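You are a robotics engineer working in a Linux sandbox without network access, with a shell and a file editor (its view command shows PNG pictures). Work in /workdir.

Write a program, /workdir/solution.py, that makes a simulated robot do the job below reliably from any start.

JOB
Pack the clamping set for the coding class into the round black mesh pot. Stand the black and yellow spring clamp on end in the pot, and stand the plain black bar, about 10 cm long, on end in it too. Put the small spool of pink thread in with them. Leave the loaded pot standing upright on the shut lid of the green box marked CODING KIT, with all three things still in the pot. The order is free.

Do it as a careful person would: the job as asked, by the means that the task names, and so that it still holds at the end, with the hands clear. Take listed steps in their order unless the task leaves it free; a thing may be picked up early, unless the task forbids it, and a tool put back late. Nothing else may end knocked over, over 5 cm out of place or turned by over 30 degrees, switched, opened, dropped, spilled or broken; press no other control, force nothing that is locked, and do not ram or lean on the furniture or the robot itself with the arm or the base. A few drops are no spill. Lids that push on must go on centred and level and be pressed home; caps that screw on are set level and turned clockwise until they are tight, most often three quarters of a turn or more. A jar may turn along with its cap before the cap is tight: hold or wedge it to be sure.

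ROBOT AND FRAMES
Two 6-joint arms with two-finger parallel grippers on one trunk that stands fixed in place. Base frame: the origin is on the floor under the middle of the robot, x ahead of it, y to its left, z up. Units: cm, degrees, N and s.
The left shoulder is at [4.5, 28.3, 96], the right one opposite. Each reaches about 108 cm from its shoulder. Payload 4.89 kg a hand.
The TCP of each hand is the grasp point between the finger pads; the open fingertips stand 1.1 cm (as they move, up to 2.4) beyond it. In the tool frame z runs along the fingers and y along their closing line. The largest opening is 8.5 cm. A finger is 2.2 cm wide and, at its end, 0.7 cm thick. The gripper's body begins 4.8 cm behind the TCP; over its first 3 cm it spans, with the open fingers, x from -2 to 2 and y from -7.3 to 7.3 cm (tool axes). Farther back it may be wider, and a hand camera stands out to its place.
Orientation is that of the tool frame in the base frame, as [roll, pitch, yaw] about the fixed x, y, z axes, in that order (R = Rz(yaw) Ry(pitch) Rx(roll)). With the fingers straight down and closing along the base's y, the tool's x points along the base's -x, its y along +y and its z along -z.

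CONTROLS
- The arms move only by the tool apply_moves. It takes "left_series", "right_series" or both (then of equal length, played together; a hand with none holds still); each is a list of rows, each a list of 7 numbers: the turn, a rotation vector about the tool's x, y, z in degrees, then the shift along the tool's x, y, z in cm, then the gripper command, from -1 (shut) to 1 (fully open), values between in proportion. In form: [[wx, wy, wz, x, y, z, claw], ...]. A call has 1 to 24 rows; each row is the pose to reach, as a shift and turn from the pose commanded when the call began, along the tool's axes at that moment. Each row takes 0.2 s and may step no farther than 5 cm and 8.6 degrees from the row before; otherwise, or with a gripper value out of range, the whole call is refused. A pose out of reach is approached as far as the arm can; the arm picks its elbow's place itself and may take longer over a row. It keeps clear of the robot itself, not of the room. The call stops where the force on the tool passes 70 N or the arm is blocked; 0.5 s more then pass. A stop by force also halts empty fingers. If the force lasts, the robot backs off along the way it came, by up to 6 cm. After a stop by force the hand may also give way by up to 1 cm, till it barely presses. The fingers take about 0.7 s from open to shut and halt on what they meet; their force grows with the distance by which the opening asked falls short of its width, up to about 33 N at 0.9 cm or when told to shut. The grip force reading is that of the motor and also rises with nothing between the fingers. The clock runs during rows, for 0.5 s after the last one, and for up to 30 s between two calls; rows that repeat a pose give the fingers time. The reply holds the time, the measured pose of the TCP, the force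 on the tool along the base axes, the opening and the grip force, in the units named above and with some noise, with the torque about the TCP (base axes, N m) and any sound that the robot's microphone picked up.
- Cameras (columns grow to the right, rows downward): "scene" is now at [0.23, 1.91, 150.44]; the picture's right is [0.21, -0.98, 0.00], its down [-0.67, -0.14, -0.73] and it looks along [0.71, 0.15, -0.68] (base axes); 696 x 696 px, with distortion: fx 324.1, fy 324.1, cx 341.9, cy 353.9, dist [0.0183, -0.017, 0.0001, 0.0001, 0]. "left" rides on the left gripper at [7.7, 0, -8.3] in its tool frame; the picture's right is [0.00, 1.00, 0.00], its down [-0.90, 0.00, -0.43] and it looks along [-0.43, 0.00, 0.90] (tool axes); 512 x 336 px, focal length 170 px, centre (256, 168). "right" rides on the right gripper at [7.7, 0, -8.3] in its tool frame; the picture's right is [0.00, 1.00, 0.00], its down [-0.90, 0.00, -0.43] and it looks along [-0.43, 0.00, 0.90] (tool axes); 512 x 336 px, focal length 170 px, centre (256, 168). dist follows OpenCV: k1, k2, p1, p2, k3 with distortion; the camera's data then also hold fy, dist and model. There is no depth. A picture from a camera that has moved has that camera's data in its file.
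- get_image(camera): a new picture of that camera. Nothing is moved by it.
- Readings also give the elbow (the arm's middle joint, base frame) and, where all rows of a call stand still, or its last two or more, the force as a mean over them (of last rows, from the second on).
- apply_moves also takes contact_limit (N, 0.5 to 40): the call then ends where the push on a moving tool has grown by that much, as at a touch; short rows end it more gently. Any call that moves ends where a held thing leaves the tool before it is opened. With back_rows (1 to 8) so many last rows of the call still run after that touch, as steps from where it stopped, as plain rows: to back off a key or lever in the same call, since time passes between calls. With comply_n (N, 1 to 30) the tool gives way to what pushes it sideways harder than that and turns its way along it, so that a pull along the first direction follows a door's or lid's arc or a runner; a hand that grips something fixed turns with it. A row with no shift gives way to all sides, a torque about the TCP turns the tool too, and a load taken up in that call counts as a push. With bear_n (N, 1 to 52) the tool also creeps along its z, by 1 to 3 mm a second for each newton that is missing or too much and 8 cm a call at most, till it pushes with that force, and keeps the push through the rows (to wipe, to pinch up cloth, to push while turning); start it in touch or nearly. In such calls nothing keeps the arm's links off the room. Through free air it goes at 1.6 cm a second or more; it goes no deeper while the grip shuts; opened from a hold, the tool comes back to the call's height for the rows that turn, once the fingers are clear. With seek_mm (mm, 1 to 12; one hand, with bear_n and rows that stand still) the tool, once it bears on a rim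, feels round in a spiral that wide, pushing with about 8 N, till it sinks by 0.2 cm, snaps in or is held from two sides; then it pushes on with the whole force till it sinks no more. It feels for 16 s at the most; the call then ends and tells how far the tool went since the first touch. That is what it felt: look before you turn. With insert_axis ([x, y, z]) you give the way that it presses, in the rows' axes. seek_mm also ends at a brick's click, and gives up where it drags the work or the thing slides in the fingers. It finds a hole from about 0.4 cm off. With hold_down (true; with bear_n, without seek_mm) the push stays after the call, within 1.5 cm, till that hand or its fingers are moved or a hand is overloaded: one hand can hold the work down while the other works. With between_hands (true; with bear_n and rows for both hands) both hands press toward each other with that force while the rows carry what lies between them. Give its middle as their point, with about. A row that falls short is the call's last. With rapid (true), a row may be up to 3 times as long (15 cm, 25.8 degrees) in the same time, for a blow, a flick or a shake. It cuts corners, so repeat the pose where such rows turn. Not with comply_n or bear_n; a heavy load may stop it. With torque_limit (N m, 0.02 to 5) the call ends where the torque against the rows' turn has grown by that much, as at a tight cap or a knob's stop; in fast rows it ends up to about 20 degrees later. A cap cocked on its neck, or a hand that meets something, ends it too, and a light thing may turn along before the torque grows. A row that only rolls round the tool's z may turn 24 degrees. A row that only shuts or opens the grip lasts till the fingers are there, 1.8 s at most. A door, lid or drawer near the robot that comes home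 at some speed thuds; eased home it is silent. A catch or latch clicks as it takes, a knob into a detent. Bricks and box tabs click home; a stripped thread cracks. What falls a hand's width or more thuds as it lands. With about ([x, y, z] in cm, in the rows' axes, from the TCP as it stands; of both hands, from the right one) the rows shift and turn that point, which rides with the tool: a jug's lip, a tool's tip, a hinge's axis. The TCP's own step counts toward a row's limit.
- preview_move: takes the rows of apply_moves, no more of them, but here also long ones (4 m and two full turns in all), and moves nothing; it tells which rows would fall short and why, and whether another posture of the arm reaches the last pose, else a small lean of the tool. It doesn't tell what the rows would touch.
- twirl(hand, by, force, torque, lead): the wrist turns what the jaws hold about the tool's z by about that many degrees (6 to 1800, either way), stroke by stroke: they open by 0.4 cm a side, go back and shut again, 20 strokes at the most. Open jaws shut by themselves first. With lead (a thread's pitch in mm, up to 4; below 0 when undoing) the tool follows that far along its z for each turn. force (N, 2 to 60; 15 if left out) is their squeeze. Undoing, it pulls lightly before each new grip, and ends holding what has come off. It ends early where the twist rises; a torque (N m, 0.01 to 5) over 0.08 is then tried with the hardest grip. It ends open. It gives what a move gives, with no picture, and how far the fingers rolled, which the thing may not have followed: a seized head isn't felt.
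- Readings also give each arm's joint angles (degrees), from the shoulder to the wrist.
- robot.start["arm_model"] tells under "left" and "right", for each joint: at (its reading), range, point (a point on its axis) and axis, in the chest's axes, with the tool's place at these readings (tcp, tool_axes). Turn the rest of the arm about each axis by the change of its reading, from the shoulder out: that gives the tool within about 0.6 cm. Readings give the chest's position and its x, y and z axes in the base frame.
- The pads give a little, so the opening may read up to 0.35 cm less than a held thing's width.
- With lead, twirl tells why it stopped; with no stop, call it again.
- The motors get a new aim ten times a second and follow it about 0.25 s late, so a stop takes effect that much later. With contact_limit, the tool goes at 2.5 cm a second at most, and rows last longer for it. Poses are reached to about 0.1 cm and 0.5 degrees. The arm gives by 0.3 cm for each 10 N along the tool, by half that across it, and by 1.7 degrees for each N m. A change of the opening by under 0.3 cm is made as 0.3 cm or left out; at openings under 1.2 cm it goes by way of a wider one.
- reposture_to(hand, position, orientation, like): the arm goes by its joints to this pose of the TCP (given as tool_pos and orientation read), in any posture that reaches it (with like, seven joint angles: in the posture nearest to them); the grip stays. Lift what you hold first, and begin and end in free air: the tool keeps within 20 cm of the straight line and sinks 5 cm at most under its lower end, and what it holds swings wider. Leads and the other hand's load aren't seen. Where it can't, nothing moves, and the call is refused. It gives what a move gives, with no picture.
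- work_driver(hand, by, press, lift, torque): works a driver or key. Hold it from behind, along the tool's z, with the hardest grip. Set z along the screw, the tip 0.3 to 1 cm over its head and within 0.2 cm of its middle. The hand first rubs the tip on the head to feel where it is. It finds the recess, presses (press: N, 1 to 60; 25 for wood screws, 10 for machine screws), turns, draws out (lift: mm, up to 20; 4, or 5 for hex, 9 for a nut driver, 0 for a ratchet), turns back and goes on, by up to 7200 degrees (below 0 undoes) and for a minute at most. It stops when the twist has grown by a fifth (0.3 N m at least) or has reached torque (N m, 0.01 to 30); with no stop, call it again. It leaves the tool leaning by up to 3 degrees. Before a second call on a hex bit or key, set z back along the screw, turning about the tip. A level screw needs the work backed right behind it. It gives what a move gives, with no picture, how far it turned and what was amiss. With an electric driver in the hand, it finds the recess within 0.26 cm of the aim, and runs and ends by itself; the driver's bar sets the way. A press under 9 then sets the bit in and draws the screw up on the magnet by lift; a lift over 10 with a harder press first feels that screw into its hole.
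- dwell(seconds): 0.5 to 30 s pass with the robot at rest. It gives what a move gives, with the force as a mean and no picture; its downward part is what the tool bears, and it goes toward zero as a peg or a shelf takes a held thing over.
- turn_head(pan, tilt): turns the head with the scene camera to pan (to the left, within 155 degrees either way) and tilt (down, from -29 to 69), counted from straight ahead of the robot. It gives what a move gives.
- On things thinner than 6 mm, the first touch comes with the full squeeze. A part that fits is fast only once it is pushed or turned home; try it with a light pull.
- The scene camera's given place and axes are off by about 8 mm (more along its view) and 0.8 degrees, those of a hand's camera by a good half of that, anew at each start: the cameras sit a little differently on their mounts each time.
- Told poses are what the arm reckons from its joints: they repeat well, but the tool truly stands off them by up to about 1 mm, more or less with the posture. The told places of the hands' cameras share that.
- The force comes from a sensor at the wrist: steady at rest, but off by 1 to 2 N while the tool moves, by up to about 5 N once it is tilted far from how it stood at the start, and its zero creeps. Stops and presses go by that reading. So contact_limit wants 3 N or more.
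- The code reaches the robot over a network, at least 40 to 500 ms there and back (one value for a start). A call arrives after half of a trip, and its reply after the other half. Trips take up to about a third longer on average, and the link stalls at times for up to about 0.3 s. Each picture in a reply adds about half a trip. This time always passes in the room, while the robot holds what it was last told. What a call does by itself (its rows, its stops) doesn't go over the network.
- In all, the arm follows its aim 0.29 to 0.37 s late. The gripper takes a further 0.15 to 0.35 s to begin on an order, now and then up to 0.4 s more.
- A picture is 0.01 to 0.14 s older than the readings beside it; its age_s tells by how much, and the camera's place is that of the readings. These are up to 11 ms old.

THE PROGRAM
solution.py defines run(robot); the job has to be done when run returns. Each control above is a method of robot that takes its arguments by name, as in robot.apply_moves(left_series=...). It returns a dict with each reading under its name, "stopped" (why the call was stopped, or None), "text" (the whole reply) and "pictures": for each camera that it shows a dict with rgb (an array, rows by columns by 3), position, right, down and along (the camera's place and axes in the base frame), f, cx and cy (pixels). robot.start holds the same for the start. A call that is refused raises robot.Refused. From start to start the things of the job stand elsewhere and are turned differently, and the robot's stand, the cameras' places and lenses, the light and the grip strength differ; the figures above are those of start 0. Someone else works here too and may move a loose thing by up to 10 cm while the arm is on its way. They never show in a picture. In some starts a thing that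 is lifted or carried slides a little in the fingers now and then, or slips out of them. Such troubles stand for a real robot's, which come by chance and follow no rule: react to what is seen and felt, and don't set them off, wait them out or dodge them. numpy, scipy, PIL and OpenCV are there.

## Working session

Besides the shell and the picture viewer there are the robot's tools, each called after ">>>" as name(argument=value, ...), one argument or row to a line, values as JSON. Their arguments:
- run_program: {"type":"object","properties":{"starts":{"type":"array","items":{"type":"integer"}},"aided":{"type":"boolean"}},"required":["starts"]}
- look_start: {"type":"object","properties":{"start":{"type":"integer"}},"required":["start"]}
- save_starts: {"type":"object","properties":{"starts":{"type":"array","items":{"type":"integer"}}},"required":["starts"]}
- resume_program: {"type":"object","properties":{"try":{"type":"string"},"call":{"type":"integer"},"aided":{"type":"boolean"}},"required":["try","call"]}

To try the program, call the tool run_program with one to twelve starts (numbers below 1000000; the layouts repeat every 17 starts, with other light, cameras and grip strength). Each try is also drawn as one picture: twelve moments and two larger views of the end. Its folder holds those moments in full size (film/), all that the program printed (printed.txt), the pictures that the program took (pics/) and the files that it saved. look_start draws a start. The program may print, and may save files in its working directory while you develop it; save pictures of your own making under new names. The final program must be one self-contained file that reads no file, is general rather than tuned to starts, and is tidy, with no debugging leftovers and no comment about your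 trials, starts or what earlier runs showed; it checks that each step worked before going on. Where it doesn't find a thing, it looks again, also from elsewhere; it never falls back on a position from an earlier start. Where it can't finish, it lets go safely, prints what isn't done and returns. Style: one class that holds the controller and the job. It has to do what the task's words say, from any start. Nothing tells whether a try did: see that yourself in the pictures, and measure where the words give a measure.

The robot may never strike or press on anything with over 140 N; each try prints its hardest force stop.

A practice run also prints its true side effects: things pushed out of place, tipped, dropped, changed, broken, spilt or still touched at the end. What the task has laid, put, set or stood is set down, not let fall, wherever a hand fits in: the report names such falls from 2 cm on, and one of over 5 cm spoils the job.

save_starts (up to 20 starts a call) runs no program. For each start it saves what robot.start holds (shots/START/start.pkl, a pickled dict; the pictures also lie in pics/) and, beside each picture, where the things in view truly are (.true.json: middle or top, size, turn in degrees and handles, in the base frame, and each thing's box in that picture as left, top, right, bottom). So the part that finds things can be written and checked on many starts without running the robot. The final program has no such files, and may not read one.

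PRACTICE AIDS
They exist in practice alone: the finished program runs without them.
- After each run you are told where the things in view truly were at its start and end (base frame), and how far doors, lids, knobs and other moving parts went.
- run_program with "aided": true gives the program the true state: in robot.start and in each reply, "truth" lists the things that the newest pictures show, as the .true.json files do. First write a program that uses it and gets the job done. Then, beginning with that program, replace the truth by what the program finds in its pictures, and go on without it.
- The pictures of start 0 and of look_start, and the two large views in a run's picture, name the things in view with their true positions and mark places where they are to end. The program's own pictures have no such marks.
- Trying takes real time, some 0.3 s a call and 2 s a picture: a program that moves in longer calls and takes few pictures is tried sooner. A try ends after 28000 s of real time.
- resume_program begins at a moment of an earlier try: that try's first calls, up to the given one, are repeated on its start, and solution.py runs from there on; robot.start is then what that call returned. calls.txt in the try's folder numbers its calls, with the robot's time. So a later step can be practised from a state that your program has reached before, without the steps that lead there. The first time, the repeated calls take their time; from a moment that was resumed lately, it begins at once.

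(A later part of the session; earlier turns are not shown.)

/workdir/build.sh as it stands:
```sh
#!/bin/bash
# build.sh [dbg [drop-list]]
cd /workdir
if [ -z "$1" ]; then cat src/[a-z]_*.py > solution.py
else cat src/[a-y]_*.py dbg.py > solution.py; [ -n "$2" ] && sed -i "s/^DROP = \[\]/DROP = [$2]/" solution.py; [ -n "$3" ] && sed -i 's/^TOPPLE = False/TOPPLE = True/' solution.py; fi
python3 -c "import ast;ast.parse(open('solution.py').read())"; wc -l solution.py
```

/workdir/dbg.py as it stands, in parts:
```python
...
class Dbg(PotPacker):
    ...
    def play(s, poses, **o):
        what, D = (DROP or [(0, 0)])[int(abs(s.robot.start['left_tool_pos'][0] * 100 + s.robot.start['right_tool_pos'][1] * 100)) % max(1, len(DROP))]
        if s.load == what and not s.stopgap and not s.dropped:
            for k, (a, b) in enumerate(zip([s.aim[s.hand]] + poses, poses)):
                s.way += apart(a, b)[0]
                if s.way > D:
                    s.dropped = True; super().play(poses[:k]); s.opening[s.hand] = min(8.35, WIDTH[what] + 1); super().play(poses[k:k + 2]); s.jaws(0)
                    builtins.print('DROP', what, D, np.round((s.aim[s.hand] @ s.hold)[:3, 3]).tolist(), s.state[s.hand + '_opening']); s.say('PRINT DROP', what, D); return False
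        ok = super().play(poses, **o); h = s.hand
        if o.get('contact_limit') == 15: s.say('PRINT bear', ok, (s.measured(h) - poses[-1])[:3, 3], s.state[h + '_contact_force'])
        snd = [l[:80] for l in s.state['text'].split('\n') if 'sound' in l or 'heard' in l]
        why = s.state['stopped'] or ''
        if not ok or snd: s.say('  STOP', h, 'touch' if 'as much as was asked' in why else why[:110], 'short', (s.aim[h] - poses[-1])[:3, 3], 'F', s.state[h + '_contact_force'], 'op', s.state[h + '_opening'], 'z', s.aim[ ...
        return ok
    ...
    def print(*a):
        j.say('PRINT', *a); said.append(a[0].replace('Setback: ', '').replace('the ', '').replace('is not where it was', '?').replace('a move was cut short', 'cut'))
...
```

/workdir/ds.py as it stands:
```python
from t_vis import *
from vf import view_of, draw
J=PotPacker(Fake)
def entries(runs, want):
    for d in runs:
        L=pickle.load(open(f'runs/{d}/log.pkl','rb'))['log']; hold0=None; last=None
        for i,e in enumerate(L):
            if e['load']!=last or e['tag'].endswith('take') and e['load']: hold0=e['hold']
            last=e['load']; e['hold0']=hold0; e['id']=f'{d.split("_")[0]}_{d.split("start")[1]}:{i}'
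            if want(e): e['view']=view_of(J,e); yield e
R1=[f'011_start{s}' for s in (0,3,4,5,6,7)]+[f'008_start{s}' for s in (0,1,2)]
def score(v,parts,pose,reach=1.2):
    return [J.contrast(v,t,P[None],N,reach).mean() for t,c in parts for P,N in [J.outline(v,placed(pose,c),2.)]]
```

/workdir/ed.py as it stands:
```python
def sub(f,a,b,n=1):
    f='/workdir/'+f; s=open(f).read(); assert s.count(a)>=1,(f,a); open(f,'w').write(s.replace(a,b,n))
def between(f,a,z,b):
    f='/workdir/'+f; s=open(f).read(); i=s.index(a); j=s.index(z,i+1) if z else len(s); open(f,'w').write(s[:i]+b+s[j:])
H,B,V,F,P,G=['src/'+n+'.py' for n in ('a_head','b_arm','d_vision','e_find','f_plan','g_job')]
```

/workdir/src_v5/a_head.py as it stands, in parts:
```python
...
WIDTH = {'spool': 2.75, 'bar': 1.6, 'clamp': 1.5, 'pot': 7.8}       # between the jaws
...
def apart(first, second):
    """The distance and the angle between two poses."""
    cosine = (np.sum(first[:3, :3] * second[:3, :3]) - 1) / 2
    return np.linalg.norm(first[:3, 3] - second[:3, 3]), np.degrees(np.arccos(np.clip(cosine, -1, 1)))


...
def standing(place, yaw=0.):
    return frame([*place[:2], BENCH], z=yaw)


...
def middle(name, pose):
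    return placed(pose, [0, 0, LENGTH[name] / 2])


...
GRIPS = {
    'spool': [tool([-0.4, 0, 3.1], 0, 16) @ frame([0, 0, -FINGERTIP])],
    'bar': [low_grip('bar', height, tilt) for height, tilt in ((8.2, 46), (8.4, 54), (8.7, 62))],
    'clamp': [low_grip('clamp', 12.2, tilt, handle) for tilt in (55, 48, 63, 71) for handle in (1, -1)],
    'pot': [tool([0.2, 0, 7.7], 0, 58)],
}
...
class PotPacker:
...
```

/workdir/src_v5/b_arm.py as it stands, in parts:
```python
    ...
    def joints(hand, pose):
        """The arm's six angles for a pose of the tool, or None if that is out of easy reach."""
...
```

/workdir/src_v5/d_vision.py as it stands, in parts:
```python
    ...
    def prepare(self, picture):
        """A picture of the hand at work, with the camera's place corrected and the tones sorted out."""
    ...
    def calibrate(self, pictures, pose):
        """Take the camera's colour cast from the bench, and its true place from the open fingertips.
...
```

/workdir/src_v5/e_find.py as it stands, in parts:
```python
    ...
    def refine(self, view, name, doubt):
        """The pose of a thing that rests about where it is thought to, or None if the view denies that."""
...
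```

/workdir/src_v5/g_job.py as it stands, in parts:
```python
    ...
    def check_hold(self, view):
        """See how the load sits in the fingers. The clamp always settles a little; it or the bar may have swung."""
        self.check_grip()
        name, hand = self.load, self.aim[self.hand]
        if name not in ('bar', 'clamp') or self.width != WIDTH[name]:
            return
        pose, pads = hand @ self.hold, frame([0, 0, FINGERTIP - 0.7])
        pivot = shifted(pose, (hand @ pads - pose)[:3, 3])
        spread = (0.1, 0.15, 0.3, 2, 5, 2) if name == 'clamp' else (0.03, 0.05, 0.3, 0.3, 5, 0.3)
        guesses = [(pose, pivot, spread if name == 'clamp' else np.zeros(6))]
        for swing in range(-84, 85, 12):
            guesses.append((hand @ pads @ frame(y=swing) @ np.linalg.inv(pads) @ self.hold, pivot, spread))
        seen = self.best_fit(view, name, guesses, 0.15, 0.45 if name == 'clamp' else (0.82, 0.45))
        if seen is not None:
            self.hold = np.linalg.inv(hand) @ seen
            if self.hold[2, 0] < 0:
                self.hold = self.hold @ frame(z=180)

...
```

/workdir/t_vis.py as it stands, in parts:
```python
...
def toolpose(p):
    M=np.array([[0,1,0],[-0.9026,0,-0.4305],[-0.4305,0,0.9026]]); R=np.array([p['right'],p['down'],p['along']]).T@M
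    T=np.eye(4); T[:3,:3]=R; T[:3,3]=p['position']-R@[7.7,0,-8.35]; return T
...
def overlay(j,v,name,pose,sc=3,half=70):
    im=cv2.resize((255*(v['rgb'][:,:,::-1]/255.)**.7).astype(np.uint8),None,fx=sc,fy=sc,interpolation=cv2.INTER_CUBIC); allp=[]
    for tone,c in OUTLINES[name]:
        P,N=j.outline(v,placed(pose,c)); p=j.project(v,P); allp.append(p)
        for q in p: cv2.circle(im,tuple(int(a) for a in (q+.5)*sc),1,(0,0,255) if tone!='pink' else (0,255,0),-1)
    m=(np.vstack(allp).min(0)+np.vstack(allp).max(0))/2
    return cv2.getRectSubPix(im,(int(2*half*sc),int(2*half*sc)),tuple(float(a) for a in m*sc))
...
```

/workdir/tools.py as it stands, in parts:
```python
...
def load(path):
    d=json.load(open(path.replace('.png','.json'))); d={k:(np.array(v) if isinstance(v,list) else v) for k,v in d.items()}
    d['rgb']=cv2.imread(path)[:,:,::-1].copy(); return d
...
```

View /workdir/runs/039_start83/film.png

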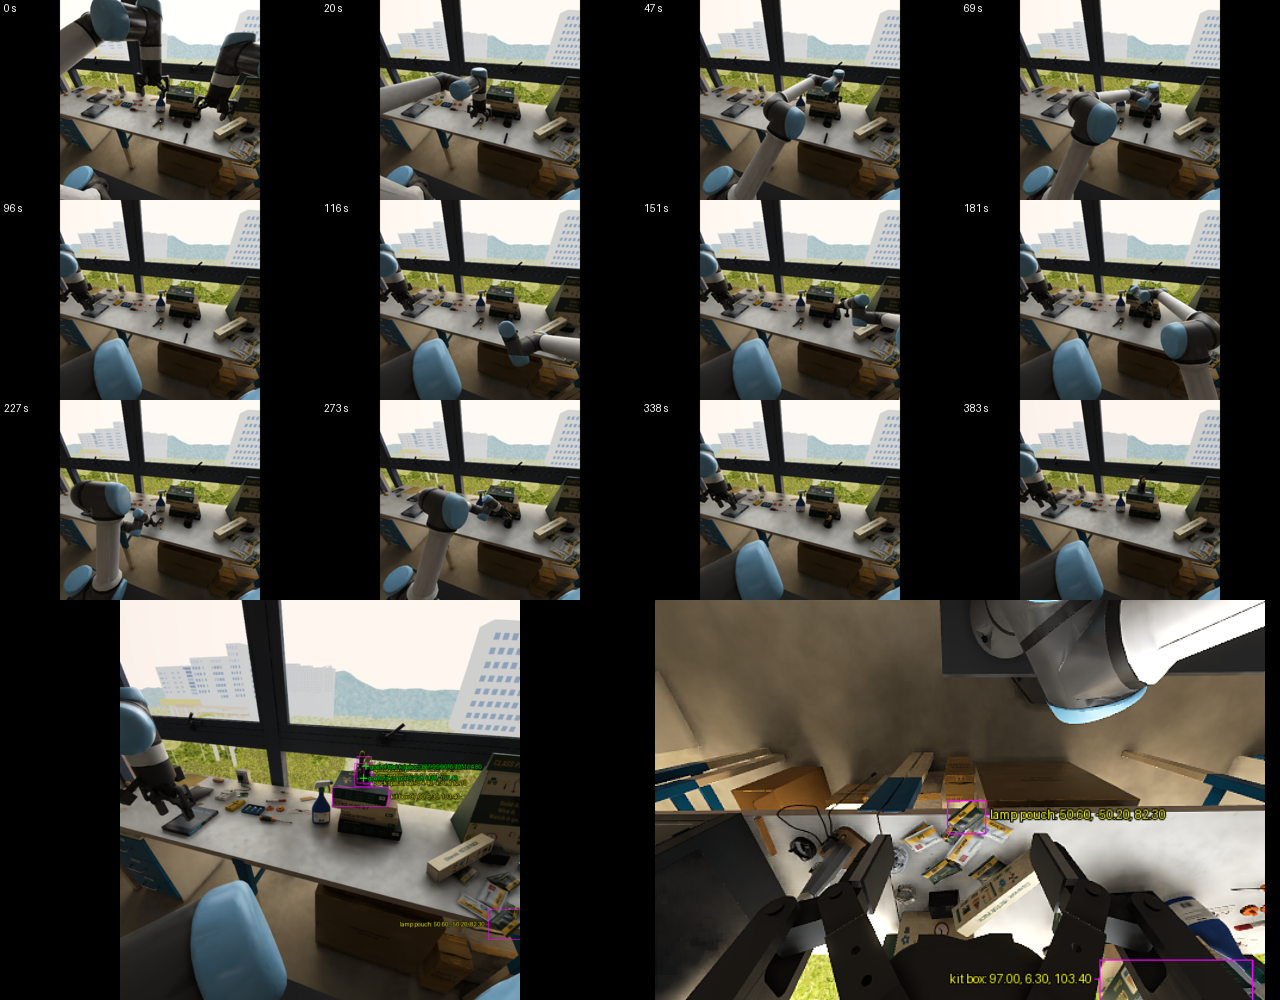

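```bash
cd /workdir && ls runs/039_start83 runs/039_start83/pics | head -70 | tr '\n' ' '; cat runs/039_start83/printed.txt; grep get_image runs/039_start83/calls.txt | tail -32 | tr '\n' ';'
```

```text
runs/039_start83: calls.txt film film.png pics printed.txt solution.py  runs/039_start83/pics: 000_left.json 000_left.png 000_right.json 000_right.png 000_scene.json 000_scene.png 005_right.json 005_right.png 007_right.json 007_right.png 009_right.json 009_right.png 011_right.json 011_right.png 016_left.json 016_left.png 019_left.json 019_left.png 021_left.json 021_left.png 023_left.json 023_left.png 026_left.json 026_left.png 028_left.json 028_left.png 030_left.json 030_left.png 032_left.json 032_left.png 035_left.json 035_left.png 037_left.json 037_left.png 039_left.json 039_left.png 041_left.json 041_left.png 044_left.json 044_left.png 047_left.json 047_left.png 050_left.json 050_left.png 053_left.json 053_left.png 060_left.json 060_left.png 064_left.json 064_left.png 072_left.json 072_left.png 078_left.json 078_left.png 085_right.json 085_right.png 087_right.json 087_right.png 094_right.json 094_right.png 100_right.json Setback: the bar has caught on the rim.
Setback: the bar has caught on the rim.
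Setback: the jaws did not close on the pot.
Setback: the jaws did not close on the pot.
Done.
51 64.4 s get_image;54 68.6 s get_image;60 79.8 s get_image;65 87.0 s get_image;70 103.0 s get_image;72 104.9 s get_image;78 114.4 s get_image;82 125.3 s get_image;85 132.3 s get_image;92 144.4 s get_image;95 151.3 s get_image;102 163.1 s get_image;105 170.8 s get_image;124 199.5 s get_image;129 207.7 s get_image;133 221.7 s get_image;135 223.8 s get_image;141 233.3 s get_image;145 244.0 s get_image;148 252.8 s get_image;155 266.5 s get_image;161 278.5 s get_image;165 293.2 s get_image;167 295.8 s get_image;175 306.6 s get_image;178 313.1 s get_image;180 315.6 s get_image;188 327.9 s get_image;192 342.4 s get_image;194 344.9 s get_image;200 356.5 s get_image;210 374.8 s get_image;
```

```bash
cd /workdir && sed -n 84,104p runs/039_start83/calls.txt | tr '\n' ';'; sed -n 166,186p runs/039_start83/calls.txt | tr '\n' ';'; python3 - <<'EOF'
s=open('dbg.py').read()
s=s.replace("'z', s.aim[h][2, 3], *snd)","'z', s.aim[h][2, 3], *snd, *([] if why else ['NOWHY', np.array(apart(s.aim[h], poses[-1])), s.state[h + '_joint angles'], s.state['text'][-250:].replace('\\n', '|')]))")
open('dbg.py','w').write(s)
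EOF
./build.sh dbg
```

```text
84 132.2 s apply_moves;85 132.3 s get_image;86 133.4 s dwell;87 137.3 s apply_moves;88 139.2 s apply_moves;89 140.3 s dwell;90 142.0 s apply_moves;91 144.4 s apply_moves;92 144.4 s get_image;93 146.1 s dwell;94 151.2 s apply_moves;95 151.3 s get_image;96 152.4 s dwell;97 156.0 s apply_moves;98 157.9 s apply_moves;99 159.0 s dwell;100 160.7 s apply_moves;101 163.0 s apply_moves;102 163.1 s get_image;103 164.8 s dwell;104 170.8 s apply_moves;166 295.8 s apply_moves;167 295.8 s get_image;168 297.4 s apply_moves;169 298.9 s apply_moves;170 299.8 s apply_moves;171 300.9 s apply_moves;172 302.8 s apply_moves;173 303.7 s apply_moves;174 306.5 s apply_moves;175 306.6 s get_image;176 310.1 s apply_moves;177 313.0 s apply_moves;178 313.1 s get_image;179 315.5 s apply_moves;180 315.6 s get_image;181 317.2 s apply_moves;182 319.7 s apply_moves;183 320.6 s apply_moves;184 322.3 s apply_moves;185 324.1 s apply_moves;186 325.1 s apply_moves;1506 solution.py
```

>>> run_program(
  starts=[83],
  aided=true,
)

```text
start 83: the program ran to its end; ended at 313 s after 188 calls; force stops 0; side effects: none; picture: runs/040_start83/film.png
truly, at the start (base frame, cm): thread spool middle [75.6, 9.6, 83.6], turned 40.0 degrees; pen pot middle [73.5, -5.1, 86.4], turned 175.0 degrees; spring clamp middle [68.1, 23.4, 82.7], turned -9.0 degrees; black spacer bar middle [56.9, -4.7, 82.4], turned -99.0 degrees; kit box middle [97.0, 6.3, 103.4], turned -91.0 degrees
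truly, at the end (base frame, cm): thread spool middle [96.9, 4.9, 109.2], turned 10.0 degrees; pen pot middle [95.0, 5.9, 111.6], turned -177.0 degrees; spring clamp middle [95.8, 3.9, 114.6], turned -161.0 degrees; black spacer bar middle [96.3, 7.5, 112.1], turned 137.0 degrees; kit box middle [97.0, 6.3, 103.4], turned -91.0 degrees; lamp pouch middle [50.6, -50.2, 82.3], turned -48.0 degrees
truly, parts that move: science class set lid turns from 0 (shut) to 130 (open) degrees: -0 at the start, -0 to -0 on the way, -0 at the end; motors kit lid turns from 0 (shut) to 130 (open) degrees: -0 at the start, -0 to -0 on the way, -0 at the end; coding kit lid turns from 0 (shut) to 130 (open) degrees: -0 at the start, -0 to -0 on the way, -0 at the end; first circuits lid turns from 0 (shut) to 130 (open) degrees: -0 at the start, -0 to -0 on the way, -0 at the end; spray bottle trigger turns from 0 (shut) to 20 (open) degrees: -0 at the start, -0 to -0 on the way, -0 at the end; middle window handle turns from 0 (shut) to 110 (open) degrees: -0 at the start, -0 to -0 on the way, -0 at the end
bar ?. Done.
```

```bash
cd /workdir && grep -E "STOP|PRINT|plan|fit bar|fit pot" runs/040_start83/trace.txt | sed 's/, /,/g' | cut -c1-330
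```

```text
  44.0   fit pot 0/2 found [0.71,0.85,0.69] m 0.24 moved [0.47,0.0] err [0.04,0.03,0.0] 
  44.0 plan spool left tilt 16.0 slot -44.0 cpu 0.22
  61.5 plan spool left tilt 16.0 slot -44.0 cpu 0.15
  65.2   fit pot 0/2 found [0.23,0.91,0.73] m 0.21 moved [0.16,0.0] err [-0.09,-0.06,0.0] 
  74.8   STOP left touch short [0.02,0.06,0.12] F [-0.3,1.0,-0.1] op 2.75 z 89.73
  81.5   fit pot 0/2 found [0.61,0.77,0.6] m 0.22 moved [0.11,0.0] err [0.03,0.02,0.0] 
  81.5 plan bar right tilt 46.0 slot 47.0 cpu 0.12
  96.5   fit bar 0/1 found [1.0,0.82] m 0.7 moved [0.45,3.01] err [-0.12,0.09,0.0] 
  98.4   fit bar 0/1 found [0.0,0.0] m 0.0 moved [0.02,0.39] err [-0.22,6.24,0.0] NONE
  98.4 PRINT Setback: the bar is not where it was.
 107.7   fit pot 0/2 found [0.71,0.78,0.71] m 0.24 moved [0.06,0.0] err [0.03,0.07,0.0] 
 129.1   fit bar 0/1 found [1.0,0.67] m 0.56 moved [0.63,1.4] err [0.14,-0.03,0.0] 
 129.1 plan bar right tilt 46.0 slot 37.0 cpu 0.1
 135.3   fit bar 0/1 found [1.0,0.8] m 0.65 moved [0.28,0.19] err [-0.06,0.14,0.0] 
 137.3   fit bar 0/1 found [1.0,0.75] m 0.66 moved [0.07,0.03] err [-0.1,0.09,0.0] 
 147.6   fit bar 0/16 found [0.91,0.8] m 0.56 moved [0.0,0.0] err [-0.1,0.09,-0.0] 
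 156.7   fit pot 0/2 found [0.58,0.79,0.8] m 0.35 moved [0.3,0.0] err [0.07,-0.22,0.0] 
 158.4   fit bar 8/16 found [0.77,0.8] m 0.42 moved [0.43,2.47] err [-0.0,0.01,-0.0] NONE
 158.4 plan bar right tilt 46.0 slot 37.0 cpu 0.07
 164.0   fit bar 0/16 found [0.5,0.29] m 0.14 moved [0.0,0.0] err [-0.1,0.25,0.0] NONE
 173.3   STOP right touch short [0.18,0.01,2.75] F [0.9,-0.1,-0.6] op 1.6 z 96.02
 181.7   STOP right touch short [-0.04,-0.12,1.26] F [0.9,-0.4,1.2] op 1.6 z 91.83
 188.6   fit pot 0/2 found [0.5,0.71,0.64] m 0.24 moved [0.32,0.0] err [-0.03,-0.18,0.0] 
 188.6 plan clamp left tilt 56.36 slot 10.0 cpu 0.09
 226.4   fit pot 0/2 found [0.51,0.46,0.63] m 0.24 moved [0.2,0.0] err [-0.01,0.02,0.0] 
 228.2 plan clamp left tilt 50.43 slot 10.0 cpu 0.04
 247.3   STOP left touch short [-0.22,-0.07,1.01] F [-1.8,1.0,0.7] op 1.47 z 96.12
 257.4   fit pot 0/2 found [0.6,0.68,0.68] m 0.21 moved [0.09,0.0] err [-0.0,-0.04,0.0] 
 271.6   fit pot 0/2 found [0.26,0.78,0.7] m 0.23 moved [0.29,0.0] err [0.26,-0.17,0.0] 
 274.0   fit pot 0/2 found [0.33,0.7,0.64] m 0.25 moved [0.12,0.0] err [0.22,-0.06,0.0] 
 297.6   STOP right touch short [0.04,0.21,2.44] F [1.3,-0.3,0.0] op 7.81 z 114.64
 312.7 PRINT Done.
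```

```bash
cd /workdir && ls runs/039_start83/pics/*.png | xargs -n1 basename | tail -30 | tr '\n' ' '; python3 - <<'EOF'
import cv2,glob,numpy as np
f=sorted(glob.glob('runs/039_start83/pics/*.png'))
n=[x for x in f if 85<=int(x.split('/')[-1][:3])<=135][:6]
print(n)
ims=[]
for x in n:
    im=cv2.imread(x); im=(255*(im/255.)**.7).astype(np.uint8); cv2.putText(im,x[-13:],(5,18),0,.6,(0,0,255),2); ims.append(im)
cv2.imwrite('v/a.png',np.vstack([np.hstack(ims[:3]),np.hstack(ims[3:6])]))
EOF
```

```text
072_left.png 078_left.png 085_right.png 087_right.png 094_right.png 100_right.png 104_right.png 112_right.png 116_right.png 124_right.png 128_right.png 149_right.png 155_right.png 160_left.png 162_left.png 169_left.png 174_left.png 177_left.png 185_left.png 192_left.png 197_right.png 199_right.png 208_right.png 211_right.png 213_right.png 222_right.png 227_left.png 229_left.png 236_left.png 246_left.png ['runs/039_start83/pics/085_right.png', 'runs/039_start83/pics/087_right.png', 'runs/039_start83/pics/094_right.png', 'runs/039_start83/pics/100_right.png', 'runs/039_start83/pics/104_right.png', 'runs/039_start83/pics/112_right.png']
```

View /workdir/v/a.png

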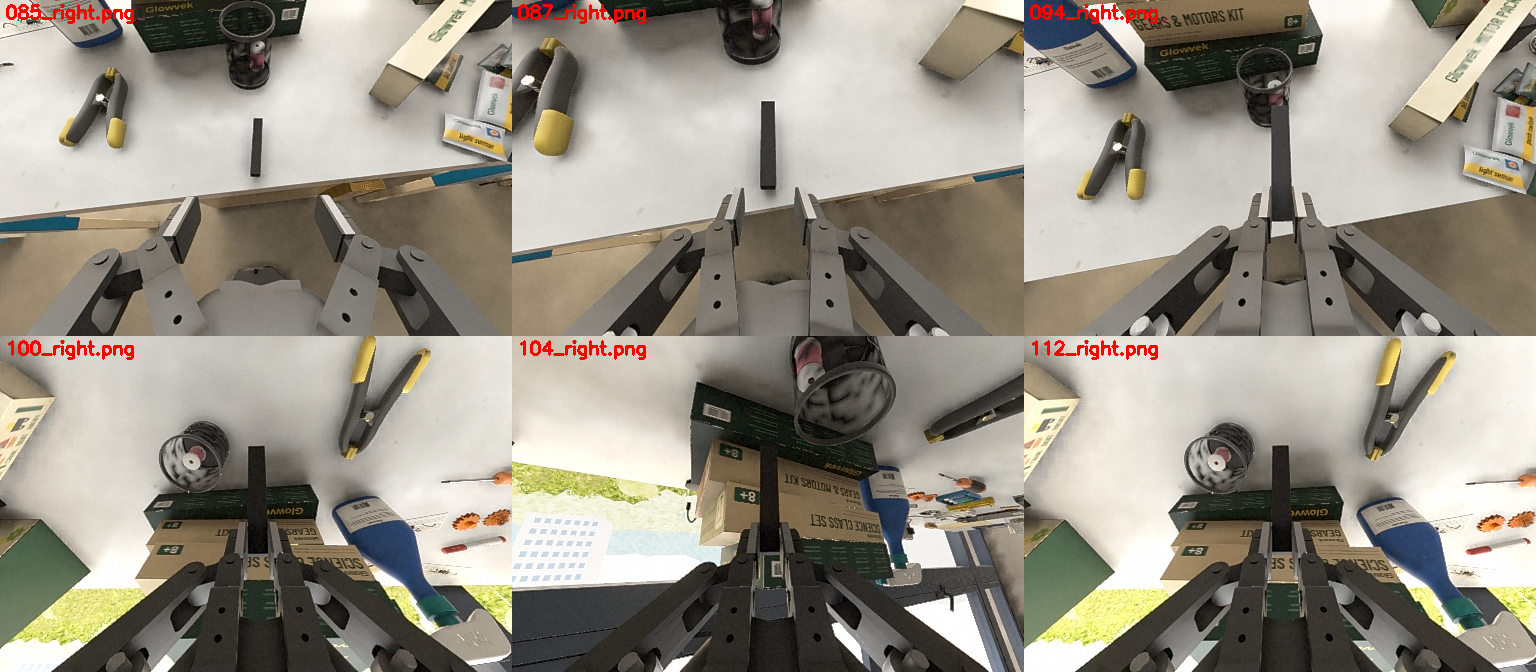

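```bash
cd /workdir && ./build.sh >/dev/null && cat t_vis.py | head -40; cat > t_83.py <<'EOF'
from t_vis import *
import json
D='runs/039_start83/pics/'
def pic(n):
    d=json.load(open(D+n+'.json')); d={k:(np.array(v) if isinstance(v,list) else v) for k,v in d.items()}; d['rgb']=cv2.imread(D+n+'.png')[:,:,::-1].copy(); return d
j=PotPacker(Fake); j.hand='right'
P=[pic(f'{i:03d}_right') for i in (5,7,9,11)]; j.calibrate(P,toolpose(P[-1])); print(j.mount_error)
j.room=np.full((110,170,70),30.); j.check_grip=lambda:0
j.things={'pot':standing([73.5,-5.1])}
j.load='bar'; j.width=WIDTH['bar']; h0=np.linalg.inv(GRIPS['bar'][0]); j.hold=h0
for n in (94,100,104,112,116,124,128,149):
    p=pic(f'{n:03d}_right'); v=j.prepare(p); j.aim['right']=toolpose(p)
    j.check_hold(v); r=j.refine(v,'pot',0.4)
    print(n,'hold',np.round(apart(h0,j.hold),2),np.round((j.hold-h0)[:3,3],2),'foot',np.round((j.aim['right']@j.hold)[:3,3],1),'tcp',np.round(j.aim['right'][:3,3],1),np.round(j.aim['right'][:3,2],2),'pot',None if r is None else np.round(r[:3,3],2), np.round(j.joints('right',j.aim['right'])))
for n in (197,199,208,211,213,222):
    p=pic(f'{n:03d}_right'); v=j.prepare(p); a=toolpose(p); r=j.refine(v,'pot',0.4)
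    print(n,'tcp',np.round(a[:3,3],1),np.round(a[:3,2],2),'pot',None if r is None else np.round(r[:3,3],2), np.round(j.joints('right',a)))
EOF
python3 t_83.py
```

```text
import glob, sys, time
from tools import *
exec(''.join(open(f).read() for f in sorted(glob.glob('src/[a-y]_*.py'))))
NAMES={'spool':'thread spool','pot':'pen pot','bar':'black spacer bar','clamp':'spring clamp'}
class Fake:
    start={h+k:v for h in SIDE for k,v in (('_tool_pos',[30,52*SIDE[h],122]),('_orientation',[180,0,180]))}
def toolpose(p):
    M=np.array([[0,1,0],[-0.9026,0,-0.4305],[-0.4305,0,0.9026]]); R=np.array([p['right'],p['down'],p['along']]).T@M
    T=np.eye(4); T[:3,:3]=R; T[:3,3]=p['position']-R@[7.7,0,-8.35]; return T
def truepose(n,t):
    if n in('spool','pot'): return frame([*t['centre'][:2],t['foot_top_z'][0]])
    if n=='bar': return lying(n,t['centre'],t['yaw']+90)
    return lying(n,placed(frame(t['centre'],z=t['yaw']),[0,-2.2,0]),t["yaw"]+180)@frame([0,0,-.1])
def overlay(j,v,name,pose,sc=3,half=70):
    im=cv2.resize((255*(v['rgb'][:,:,::-1]/255.)**.7).astype(np.uint8),None,fx=sc,fy=sc,interpolation=cv2.INTER_CUBIC); allp=[]
    for tone,c in OUTLINES[name]:
        P,N=j.outline(v,placed(pose,c)); p=j.project(v,P); allp.append(p)
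        for q in p: cv2.circle(im,tuple(int(a) for a in (q+.5)*sc),1,(0,0,255) if tone!='pink' else (0,255,0),-1)
    m=(np.vstack(allp).min(0)+np.vstack(allp).max(0))/2
    return cv2.getRectSubPix(im,(int(2*half*sc),int(2*half*sc)),tuple(float(a) for a in m*sc))
def setup(d):
    L=pickle.load(open(d+'/log.pkl','rb')); j=PotPacker(Fake); T={}
    for t,c,r in L: T.update({x['name']:x for x in r['truth']})
    for h in SIDE:
        j.hand=h; P=[r['pictures'][c] for t,c,r in L if t=='A' and c==h]; assert j.calibrate(P,toolpose(P[-1]))
    V=[]
    for t,c,r in L: j.hand=c; V.append(j.prepare(r['pictures'][c]))
    return j,V,T
if __name__=='__main__':
  out=[]
  for d in sorted(glob.glob('runs/007_*')):
    j,V,T=setup(d)
    for VV in (V,V[:9]):
      for n in NAMES:
        t0=time.time(); p,s=j.search(n,VV); tp=truepose(n,T[NAMES[n]]); mid=[0,0,LENGTH[n]/2]
        m=j.maps.max(0); i,k=np.unravel_index(m.argmax(),m.shape); m[max(i-16,0):i+16,max(k-16,0):k+16]=0
        i,k=np.unravel_index(m.argmax(),m.shape)
        print(' ',n,np.round(placed(p,mid)-placed(tp,mid),1)[:2],round(np.degrees(np.arccos(np.clip(abs(p[:3,2]@tp[:3,2]),-1,1)))),'%.2f/%.2f'%(s,m.max()),(int(10+i/2),int(k/2-70)),end='')
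      print(' %.1f'%(time.time()-t0))
    H=j.stereo_heights(V[:9])
{'left': array([0., 0., 0.]), 'right': array([-0.14614407,  0.10645463, -0.53622567])}
94 hold [0. 0.] [0. 0. 0.] foot [61.9 -5.6 96.4] tcp [52.2 -4.  98.3] [ 0.68 -0.11 -0.72] pot [73.25 -5.05 81.5 ] [  38.   15.  117.  166.  121. -142.]
100 hold [0. 0.] [0. 0. 0.] foot [69.3  3.7 96.4] tcp [ 73.6   3.7 105.5] [ 0.17  0.   -0.98] pot [73.57 -5.44 81.5 ] [26. 41. 49. 99. 94. 26.]
104 hold [ 2.82 19.17] [-1.96 -0.07  2.03] foot [80.6 -8.9 93.2] tcp [ 76.4 -11.  103.1] [ 0.64  0.32 -0.7 ] pot None [ 10.  25.  98. 168.  78. -12.]
112 hold [ 2.82 19.17] [-1.96 -0.07  2.03] foot [71.4  3.4 94.7] tcp [ 73.5   3.5 105.4] [ 0.17  0.   -0.99] pot [73.61 -5.46 81.5 ] [26. 41. 50. 99. 94. 25.]
116 hold [ 2.82 19.17] [-1.96 -0.07  2.03] foot [80.5 -8.8 93.2] tcp [ 76.3 -10.8 103.1] [ 0.64  0.33 -0.69] pot None [ 10.  25.  98. 168.  78. -12.]
124 hold [ 2.82 19.17] [-1.96 -0.07  2.03] foot [71.4  3.4 94.7] tcp [ 73.6   3.5 105.4] [ 0.16 -0.01 -0.99] pot [73.58 -5.43 81.5 ] [26. 41. 49. 99. 94. 26.]
128 hold [1.35 9.85] [-0.73 -0.09  1.13] foot [67.5 -8.9 93. ] tcp [ 67.5  -5.7 103.1] [ 0.04 -0.72 -0.69] pot [73.3  -5.46 81.5 ] [ 32.  48.  41.  63. 129. 128.]
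149 hold [1.35 9.85] [-0.73 -0.09  1.13] foot [72.5 -7.5 82.2] tcp [72.4 -6.  92.7] [ 0.04 -0.6  -0.8 ] pot [73.37 -5.46 81.5 ] [ 28.  52.  49.  83. 123. 121.]
197 tcp [ 65.7   2.1 103.1] [ 0.58 -0.61 -0.53] pot [73.15 -6.02 81.5 ] [ 42.  39.  72. 113. 148.  87.]
199 tcp [68.7 -1.3 93.4] [ 0.58 -0.61 -0.53] pot [73.24 -5.91 81.5 ] [ 38.  45.  78. 131. 147.  80.]
208 tcp [ 76.2  -5.8 112.5] [ 0.17  0.   -0.99] pot [73.15 -5.88 81.5 ] [18. 37. 47. 93. 93. 18.]
211 tcp [ 66.    2.3 101.1] [ 0.56 -0.64 -0.53] pot [73.11 -5.96 81.5 ] [ 42.  41.  70. 109. 148.  91.]
213 tcp [68.9 -1.  93.5] [ 0.56 -0.64 -0.53] pot [73.21 -5.92 81.5 ] [ 39.  45.  76. 125. 148.  85.]
222 tcp [ 76.2  -6.  112.5] [ 0.18  0.   -0.98] pot [73.1  -5.92 81.5 ] [18. 36. 48. 93. 93. 18.]
```

```bash
cd /workdir && cat > t_sw.py <<'EOF'
from ds import *
import glob
np.set_printoptions(suppress=True,linewidth=150)
for d in sorted(glob.glob('runs/0[234]*/log.pkl')):
    for i,e in enumerate(pickle.load(open(d,'rb'))['log']):
        if e['load']!='bar' or 'black spacer bar' not in e['truth']: continue
        c=np.array(e['truth']['black spacer bar']['centre'])
        for f in e['fits']:
            if f[0]!='bar': continue
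            old=e['aim']@e['hold']; eo=np.linalg.norm(middle('bar',old)-c); en=np.linalg.norm(middle('bar',f[4])-c)
            if eo>0.5 or apart(old,f[4])[1]>3 and f[5][0]>0.7:
                print(d[5:-8],i,e['tag'][-14:],'old %.1f new %.1f swing %d'%(eo,en,apart(old,f[4])[1]),np.round(f[5],2),round(f[6],2))
EOF
python3 t_sw.py; cat >> t_83.py <<'EOF'
old=j.fit
def fit(*a):
    r=old(*a); T.append(r); return r
j.fit=fit
for n in (104,116):
    j.hold=h0; T=[]; p=pic(f'{n:03d}_right'); v=j.prepare(p); j.aim['right']=toolpose(p); j.check_hold(v)
    for r in T[:1]+sorted(T,key=lambda r:-r[2])[:2]: print(n,np.round(apart(j.aim['right']@h0,r[0]),1),np.round(r[1],2),round(r[2],2))
cv2.imwrite('v/a.png',np.hstack([overlay(j,v,'bar',j.aim['right']@h,4,60) for h in (h0,j.hold)]))
EOF
python3 t_83.py | tail -6
```

```text
020_start3 68 t_pot/overlook old 0.5 new 0.5 swing 3 [1.   0.76] 0.72
020_start6 41 t_pot/overlook old 0.4 new 0.4 swing 9 [0.91 0.75] 0.64
021_start4 77 t_pot/overlook old 0.3 new 0.3 swing 7 [1.   0.75] 0.9
021_start4 92 t_pot/overlook old 0.3 new 0.2 swing 6 [1.   0.76] 0.84
022_start39 27 t_pot/overlook old 0.6 new 1.1 swing 7 [0.93 0.76] 0.78
022_start39 28 insert/present old 1.2 new 1.2 swing 0 [0.93 0.76] 0.75
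022_start43 47 take old 0.2 new 4.9 swing 89 [0.77 0.24] 0.34
022_start43 48 t_pot/overlook old 0.2 new 0.3 swing 5 [1.   0.75] 0.91
023_start36 27 t_pot/overlook old 0.5 new 0.1 swing 8 [0.91 0.75] 0.65
024_start49 26 take old 0.1 new 5.0 swing 90 [0.76 0.47] 0.41
024_start49 105 load/put_aside old 4.9 new 0.1 swing 87 [0.91 0.77] 0.65
024_start50 26 take old 0.1 new 5.0 swing 90 [0.77 0.47] 0.38
024_start50 27 t_pot/overlook old 5.2 new 0.2 swing 89 [0.87 0.77] 0.56
024_start50 52 take old 0.2 new 0.1 swing 4 [1.   0.73] 0.61
024_start50 66 take old 0.4 new 0.2 swing 4 [0.87 0.77] 0.58
024_start54 27 t_pot/overlook old 0.3 new 0.3 swing 4 [1.   0.77] 0.77
024_start55 47 take old 0.3 new 5.1 swing 87 [0.78 0.24] 0.36
024_start55 48 t_pot/overlook old 0.3 new 0.2 swing 3 [1.   0.75] 0.82
024_start56 27 t_pot/overlook old 0.2 new 0.2 swing 3 [1.   0.74] 0.84
025_start51 41 insert/present old 0.1 new 0.7 swing 9 [0.89 0.52] 0.46
025_start51 42 t_pot/overlook old 0.7 new 0.1 swing 11 [0.81 0.74] 0.53
025_start51 43 insert/present old 0.7 new 0.5 swing 17 [0.93 0.45] 0.36
025_start51 44 insert/present old 0.6 new 0.6 swing 0 [0.56 0.  ] 0.13
025_start53 71 take old 0.6 new 0.6 swing 0 [0.87 0.74] 0.46
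025_start53 96 take old 0.3 new 5.2 swing 92 [0.76 0.25] 0.29
025_start53 98 insert/present old 0.6 new 0.6 swing 0 [0.87 0.68] 0.52
025_start54 27 t_pot/overlook old 0.3 new 0.3 swing 4 [1.   0.77] 0.83
025_start56 27 t_pot/overlook old 0.2 new 0.3 swing 3 [1.   0.76] 0.88
026_start51 27 t_pot/overlook old 0.5 new 0.3 swing 9 [0.91 0.77] 0.6
027_start60 27 t_pot/overlook old 0.4 new 0.9 swing 14 [0.94 0.76] 0.74
027_start60 28 insert/present old 0.9 new 0.9 swing 0 [0.84 0.76] 0.49
027_start66 42 t_pot/overlook old 0.3 new 0.3 swing 6 [0.77 0.75] 0.42
027_start66 43 insert/present old 0.5 new 0.2 swing 8 [0.83 0.55] 0.41
027_start67 39 take old 0.1 new 5.1 swing 90 [0.75 0.21] 0.34
027_start69 28 insert/present old 0.2 new 1.6 swing 21 [0.91 0.53] 0.44
027_start69 29 insert/present old 1.6 new 0.2 swing 20 [0.81 0.76] 0.45
027_start69 30 t_pot/overlook old 1.6 new 0.2 swing 20 [0.81 0.76] 0.51
027_start69 31 insert/present old 1.6 new 0.2 swing 20 [0.83 0.76] 0.44
027_start69 32 insert/present old 0.2 new 1.7 swing 25 [0.91 0.26] 0.43
030_start60 27 t_pot/overlook old 0.3 new 0.2 swing 6 [1.   0.71] 0.7
030_start61 40 t_pot/overlook old 0.2 new 0.1 swing 4 [1.   0.76] 0.9
031_start64 45 t_pot/overlook old 0.6 new 0.4 swing 3 [0.91 0.76] 0.47
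032_start61 30 take old 0.4 new 0.2 swing 6 [1.   0.79] 0.48
032_start67 30 take old 0.0 new 5.1 swing 91 [0.78 0.21] 0.34
033_start76 28 insert/present old 0.2 new 1.6 swing 22 [0.9  0.28] 0.45
033_start78 41 insert/present old 0.2 new 0.3 swing 4 [1.   0.77] 0.73
033_start79 32 take old 0.2 new 5.3 swing 92 [0.8  0.21] 0.34
033_start81 41 insert/present old 0.3 new 5.6 swing 89 [0.74 0.53] 0.46
035_start70 32 take old 0.2 new 5.2 swing 89 [0.71 0.5 ] 0.43
038_start73 49 take old 0.3 new 5.1 swing 88 [0.82 0.22] 0.41
104 [0.  0.2] [0.73 0.1 ] 0.18
104 [ 2.8 19.2] [0.94 0.53] 0.33
104 [ 2.6 17.7] [0.91 0.47] 0.32
116 [0.  0.5] [0.73 0.1 ] 0.18
116 [11.7 87.3] [0.77 0.53] 0.33
116 [ 2.5 16.9] [0.91 0.47] 0.32
```

View /workdir/v/a.png

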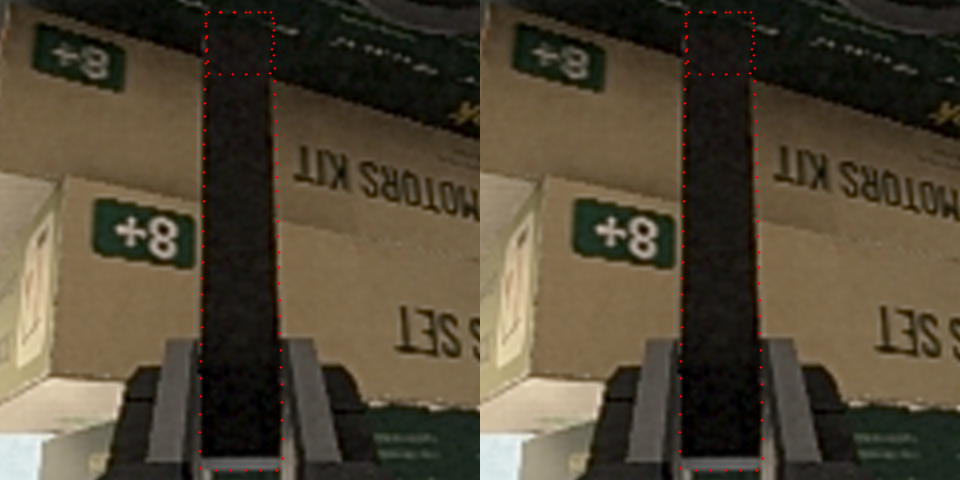

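```bash
cd /workdir && python3 - <<'EOF'
from ed import *
sub(G,"else (0.82, 0.45))","else (0.8, 0.62))")
EOF
grep -n -B4 -A6 "did not close on the pot" runs/033_start80/trace.txt | sed 's/, /,/g' | cut -c1-150; grep -l "did not close on the pot" runs/*/trace.txt; grep -h -B1 "did not close on the pot" runs/0[23]*/trace.txt | grep -v PRINT | cut -c1-140 | grep -v "^--"; grep -H "STOP [a-z]*  short" runs/0[234]*/trace.txt | cut -c1-150 | head -20
```

```text
142- 466.1   fit pot 0/2 found [0.53,0.74,0.89] m 0.43 moved [0.13,0.0] err [-0.21,-0.11,0.0] 
143- 469.3 PIC 68 shelve/take_pot/take spool:[61.3,-6.6,84.0] t0 z81.9 pot:[61.9,-4.6,86.4] t0 z81.5 bar:[64.1,-5.8,86.9] t90 z81.9 clamp:[60.0,-5.8,8
144- 469.3   fit pot 0/2 found [0.23,0.7,0.84] m 0.31 moved [0.07,0.0] err [-0.16,-0.06,0.0] 
145- 473.3   STOP right  short [-3.86,3.27,3.28] F [-2.6,-0.8,3.5] op 8.51 z 92.48
146: 475.5 PRINT Setback: the jaws did not close on the pot.
147- 481.6 PIC 69 inspect_pot/overlook spool:[61.3,-6.6,84.0] t0 z81.9 pot:[61.9,-4.6,86.4] t0 z81.5 bar:[64.1,-5.8,86.9] t90 z81.9 clamp:[60.0,-5.8,8
148- 481.6   fit pot 0/2 found [0.54,0.73,0.65] m 0.29 moved [0.04,0.0] err [-0.2,-0.08,0.0] 
149- 481.6   fit spool 1/12 found [0.0,0.45,0.55] m 0.13 moved [1.1,1.35] err [-0.6,2.43,-0.7] NONE
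150- 481.6   fit spool 0/10 found [0.0,0.38,0.67] m 0.13 moved [0.28,0.0] err [0.1,2.15,0.05] NONE
151- 481.6   fit clamp 0/7 found [0.73,0.96] m 0.65 moved [0.32,1.31] err [0.17,-0.16,-0.41] 
152- 489.6 PIC 70 shelve/take_pot/take spool:[61.3,-6.6,84.0] t0 z81.9 pot:[61.9,-4.6,86.4] t0 z81.5 bar:[64.1,-5.8,86.9] t90 z81.9 clamp:[60.0,-5.8,8
runs/025_start54/trace.txt
runs/030_start62/trace.txt
runs/033_start80/trace.txt
 705.1   STOP right  short [-1.61, 1.06, 0.98] F [-1.5, 0.0, -0.3] op 8.51 z 90.18
 750.7   grip 7.28 22.3
 776.6   STOP left  short [-4.61, -4.02, 3.84] F [-0.5, -0.8, 0.9] op 8.47 z 93.04
 473.3   STOP right  short [-3.86, 3.27, 3.28] F [-2.6, -0.8, 3.5] op 8.51 z 92.48
runs/020_start7/trace.txt:  98.5   STOP left  short [0.0, 0.0, 0.0] F [-0.6, -0.5, -0.9] op 0.0 z 103.91 heard: thud, thud
runs/024_start46/trace.txt: 502.4   STOP right  short [0.18, -0.01, 0.58] F [0.0, -0.4, 0.4] op 8.52 z 122.58
runs/024_start49/trace.txt: 375.2   STOP right  short [0.3, -0.23, 0.91] F [-0.3, 2.1, 1.5] op 1.61 z 87.54
runs/025_start52/trace.txt: 373.5   STOP right  short [-0.17, 0.24, 0.7] F [-0.5, 5.6, 12.1] op 5.63 z 94.3
runs/025_start52/trace.txt: 375.6   STOP right  short [0.21, 0.05, -0.72] F [1.2, 0.4, -1.8] op 5.59 z 101.78
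runs/025_start52/trace.txt: 395.6   STOP right  short [-0.09, 0.22, 0.66] F [0.6, 4.8, 10.5] op 5.63 z 94.16
runs/025_start52/trace.txt: 397.7   STOP right  short [0.12, -0.04, -0.67] F [1.3, 0.4, -1.9] op 5.57 z 101.83
runs/025_start52/trace.txt: 416.5   STOP right  short [-0.07, 0.14, 0.65] F [1.2, 4.7, 9.5] op 5.63 z 94.15
runs/025_start52/trace.txt: 418.8   STOP right  short [0.12, -0.01, -0.62] F [1.2, 0.4, -1.9] op 5.57 z 101.88
runs/025_start52/trace.txt: 437.4   STOP right  short [-0.09, 0.14, 0.66] F [1.4, 5.4, 10.7] op 5.63 z 94.16
runs/025_start52/trace.txt: 439.5   STOP right  short [0.12, 0.05, -0.71] F [1.2, 0.1, -1.7] op 5.57 z 101.79
runs/025_start52/trace.txt: 459.6   STOP right  short [-0.11, 0.19, 0.67] F [1.3, 4.9, 11.0] op 5.63 z 94.17
runs/025_start52/trace.txt: 461.7   STOP right  short [0.23, 0.0, -0.68] F [0.8, -0.3, -2.1] op 5.57 z 101.82
runs/025_start52/trace.txt: 481.6   STOP right  short [-0.1, 0.11, 0.73] F [2.0, 5.1, 10.9] op 5.68 z 94.23
runs/025_start52/trace.txt: 483.7   STOP right  short [0.15, 0.0, -0.73] F [1.1, 0.0, -2.1] op 5.57 z 101.77
runs/025_start52/trace.txt: 503.4   STOP right  short [-0.07, 0.2, 0.71] F [2.0, 4.9, 10.1] op 5.63 z 94.21
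runs/025_start52/trace.txt: 505.5   STOP right  short [0.1, -0.07, -0.71] F [1.3, -0.1, -2.0] op 5.57 z 101.79
runs/025_start52/trace.txt: 524.4   STOP right  short [-0.12, 0.19, 0.74] F [1.2, 5.7, 11.2] op 5.63 z 94.24
runs/025_start52/trace.txt: 526.5   STOP right  short [0.18, -0.02, -0.76] F [1.1, 0.2, -1.9] op 5.57 z 101.74
runs/025_start52/trace.txt: 764.6   STOP right  short [-1.9, 1.77, 5.05] F [1.4, 0.1, 0.4] op 8.51 z 98.49
```

```bash
cd /workdir && cat > solution.py <<'EOF'
import numpy as np
def run(robot):
    s = robot.start
    print(s['right_tool_pos'], s['right_orientation'], s['right_joint angles'], s['right_contact_force'])
    r = robot.apply_moves(right_series=[[0, 0, 0, 0, 0, 8 * k / 17, 1] for k in range(1, 18)], contact_limit=5)
    t = r['text']
    print(repr(r['stopped'])); print('|'.join(l for l in t.split('\n') if not l.startswith(('left', 'chest', 'head'))))
    print(robot.preview_move(right_series=[[0, 0, 0, 0, 0, k, 1] for k in range(1, 6)])['text'][:600])
EOF
```

```text
(no output)
```

>>> resume_program(
  try="039_start83",
  call=168,
)

```text
start 83: the program ran to its end; ended at 299 s after 2 calls; force stops 0; side effects: none; picture: runs/041_start83/film.png
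truly, at the start (base frame, cm): thread spool middle [75.6, 9.6, 83.6], turned 40.0 degrees; pen pot middle [73.5, -5.1, 86.4], turned 175.0 degrees; spring clamp middle [68.1, 23.4, 82.7], turned -9.0 degrees; black spacer bar middle [56.9, -4.7, 82.4], turned -99.0 degrees; kit box middle [97.0, 6.3, 103.4], turned -91.0 degrees
truly, at the end (base frame, cm): thread spool middle [74.4, -7.4, 84.0], turned -9.0 degrees; pen pot middle [73.1, -5.7, 86.4], turned 172.0 degrees; spring clamp middle [70.8, -4.9, 89.6], turned 100.0 degrees; black spacer bar middle [72.1, -7.2, 86.9], turned 2.0 degrees; kit box middle [97.0, 6.3, 103.4], turned -91.0 degrees; first circuits lid middle [92.0, -0.6, 87.7], turned to -0.0 degrees (shut 0.0, open 130.0); kit box middle [92.0, -0.6, 84.5], turned -86.0 degrees; kit box middle [95.2, 3.5, 97.1], turned -92.0 degrees; motors kit lid middle [96.0, 0.2, 94.0], turned to -0.0 degrees (shut 0.0, open 130.0); kit box middle [96.0, 0.2, 90.8], turned -90.0 degrees; science class set lid middle [95.1, 3.5, 100.3], turned to -0.0 degrees (shut 0.0, open 130.0); coding kit lid middle [97.0, 6.3, 106.6], turned to -0.0 degrees (shut 0.0, open 130.0); flat carton middle [78.0, -11.0, 62.2], turned -92.0 degrees; spray bottle trigger middle [89.0, 22.7, 104.0], turned to -0.0 degrees (shut 0.0, open 20.0); spray bottle middle [87.8, 26.1, 95.0], turned 110.0 degrees; motor pack box middle [73.6, -40.4, 88.0], turned -51.0 degrees
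truly, parts that move: science class set lid turns from 0 (shut) to 130 (open) degrees: -0 at the start, -0 to -0 on the way, -0 at the end; motors kit lid turns from 0 (shut) to 130 (open) degrees: -0 at the start, -0 to -0 on the way, -0 at the end; coding kit lid turns from 0 (shut) to 130 (open) degrees: -0 at the start, -0 to -0 on the way, -0 at the end; first circuits lid turns from 0 (shut) to 130 (open) degrees: -0 at the start, -0 to -0 on the way, -0 at the end; spray bottle trigger turns from 0 (shut) to 20 (open) degrees: -0 at the start, -0 to -0 on the way, -0 at the end
[68.79, -1.13, 93.39] [-180.0, 57.9, 133.6] [38.4, 44.8, 0.0, 78.1, 131.0, 147.5, 80.4] [-0.1, 0.6, -0.9]
None
time: 298.9|right_tool_pos: [69.43, -1.91, 92.76]|right_orientation: [-179.9, 57.8, 133.6]|right_contact_force: [-0.2, 0.7, -1.4]|right_wrist_torque: [-0.1, -0.12, -0.02]|right_opening: 8.51|right_grasp_force: 0.1|right_joint angles: [37.6, 45.3, 0.0, 78.6, 133.2, 147.4, 78.9]|right_elbow: [29.51, -23.01, 125.89]|right hand out of reach, approached as far as the arm can: row 4 (row 4: the arm would meet the robot's body; short by 0.6 cm and 0.0 degrees)|right joints allow a turn about the tool's z of: [90.0, 0.0]
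right hand would fall short: row 1, 2, 3, 4, 5 (row 1: the arm would meet the robot's body; short by 1.0 cm and 0.0 degrees; no clear posture reaches the last pose from here; it does with the tool turned by [-6.0, 6.0, -13.0] degrees about the base axes)
```

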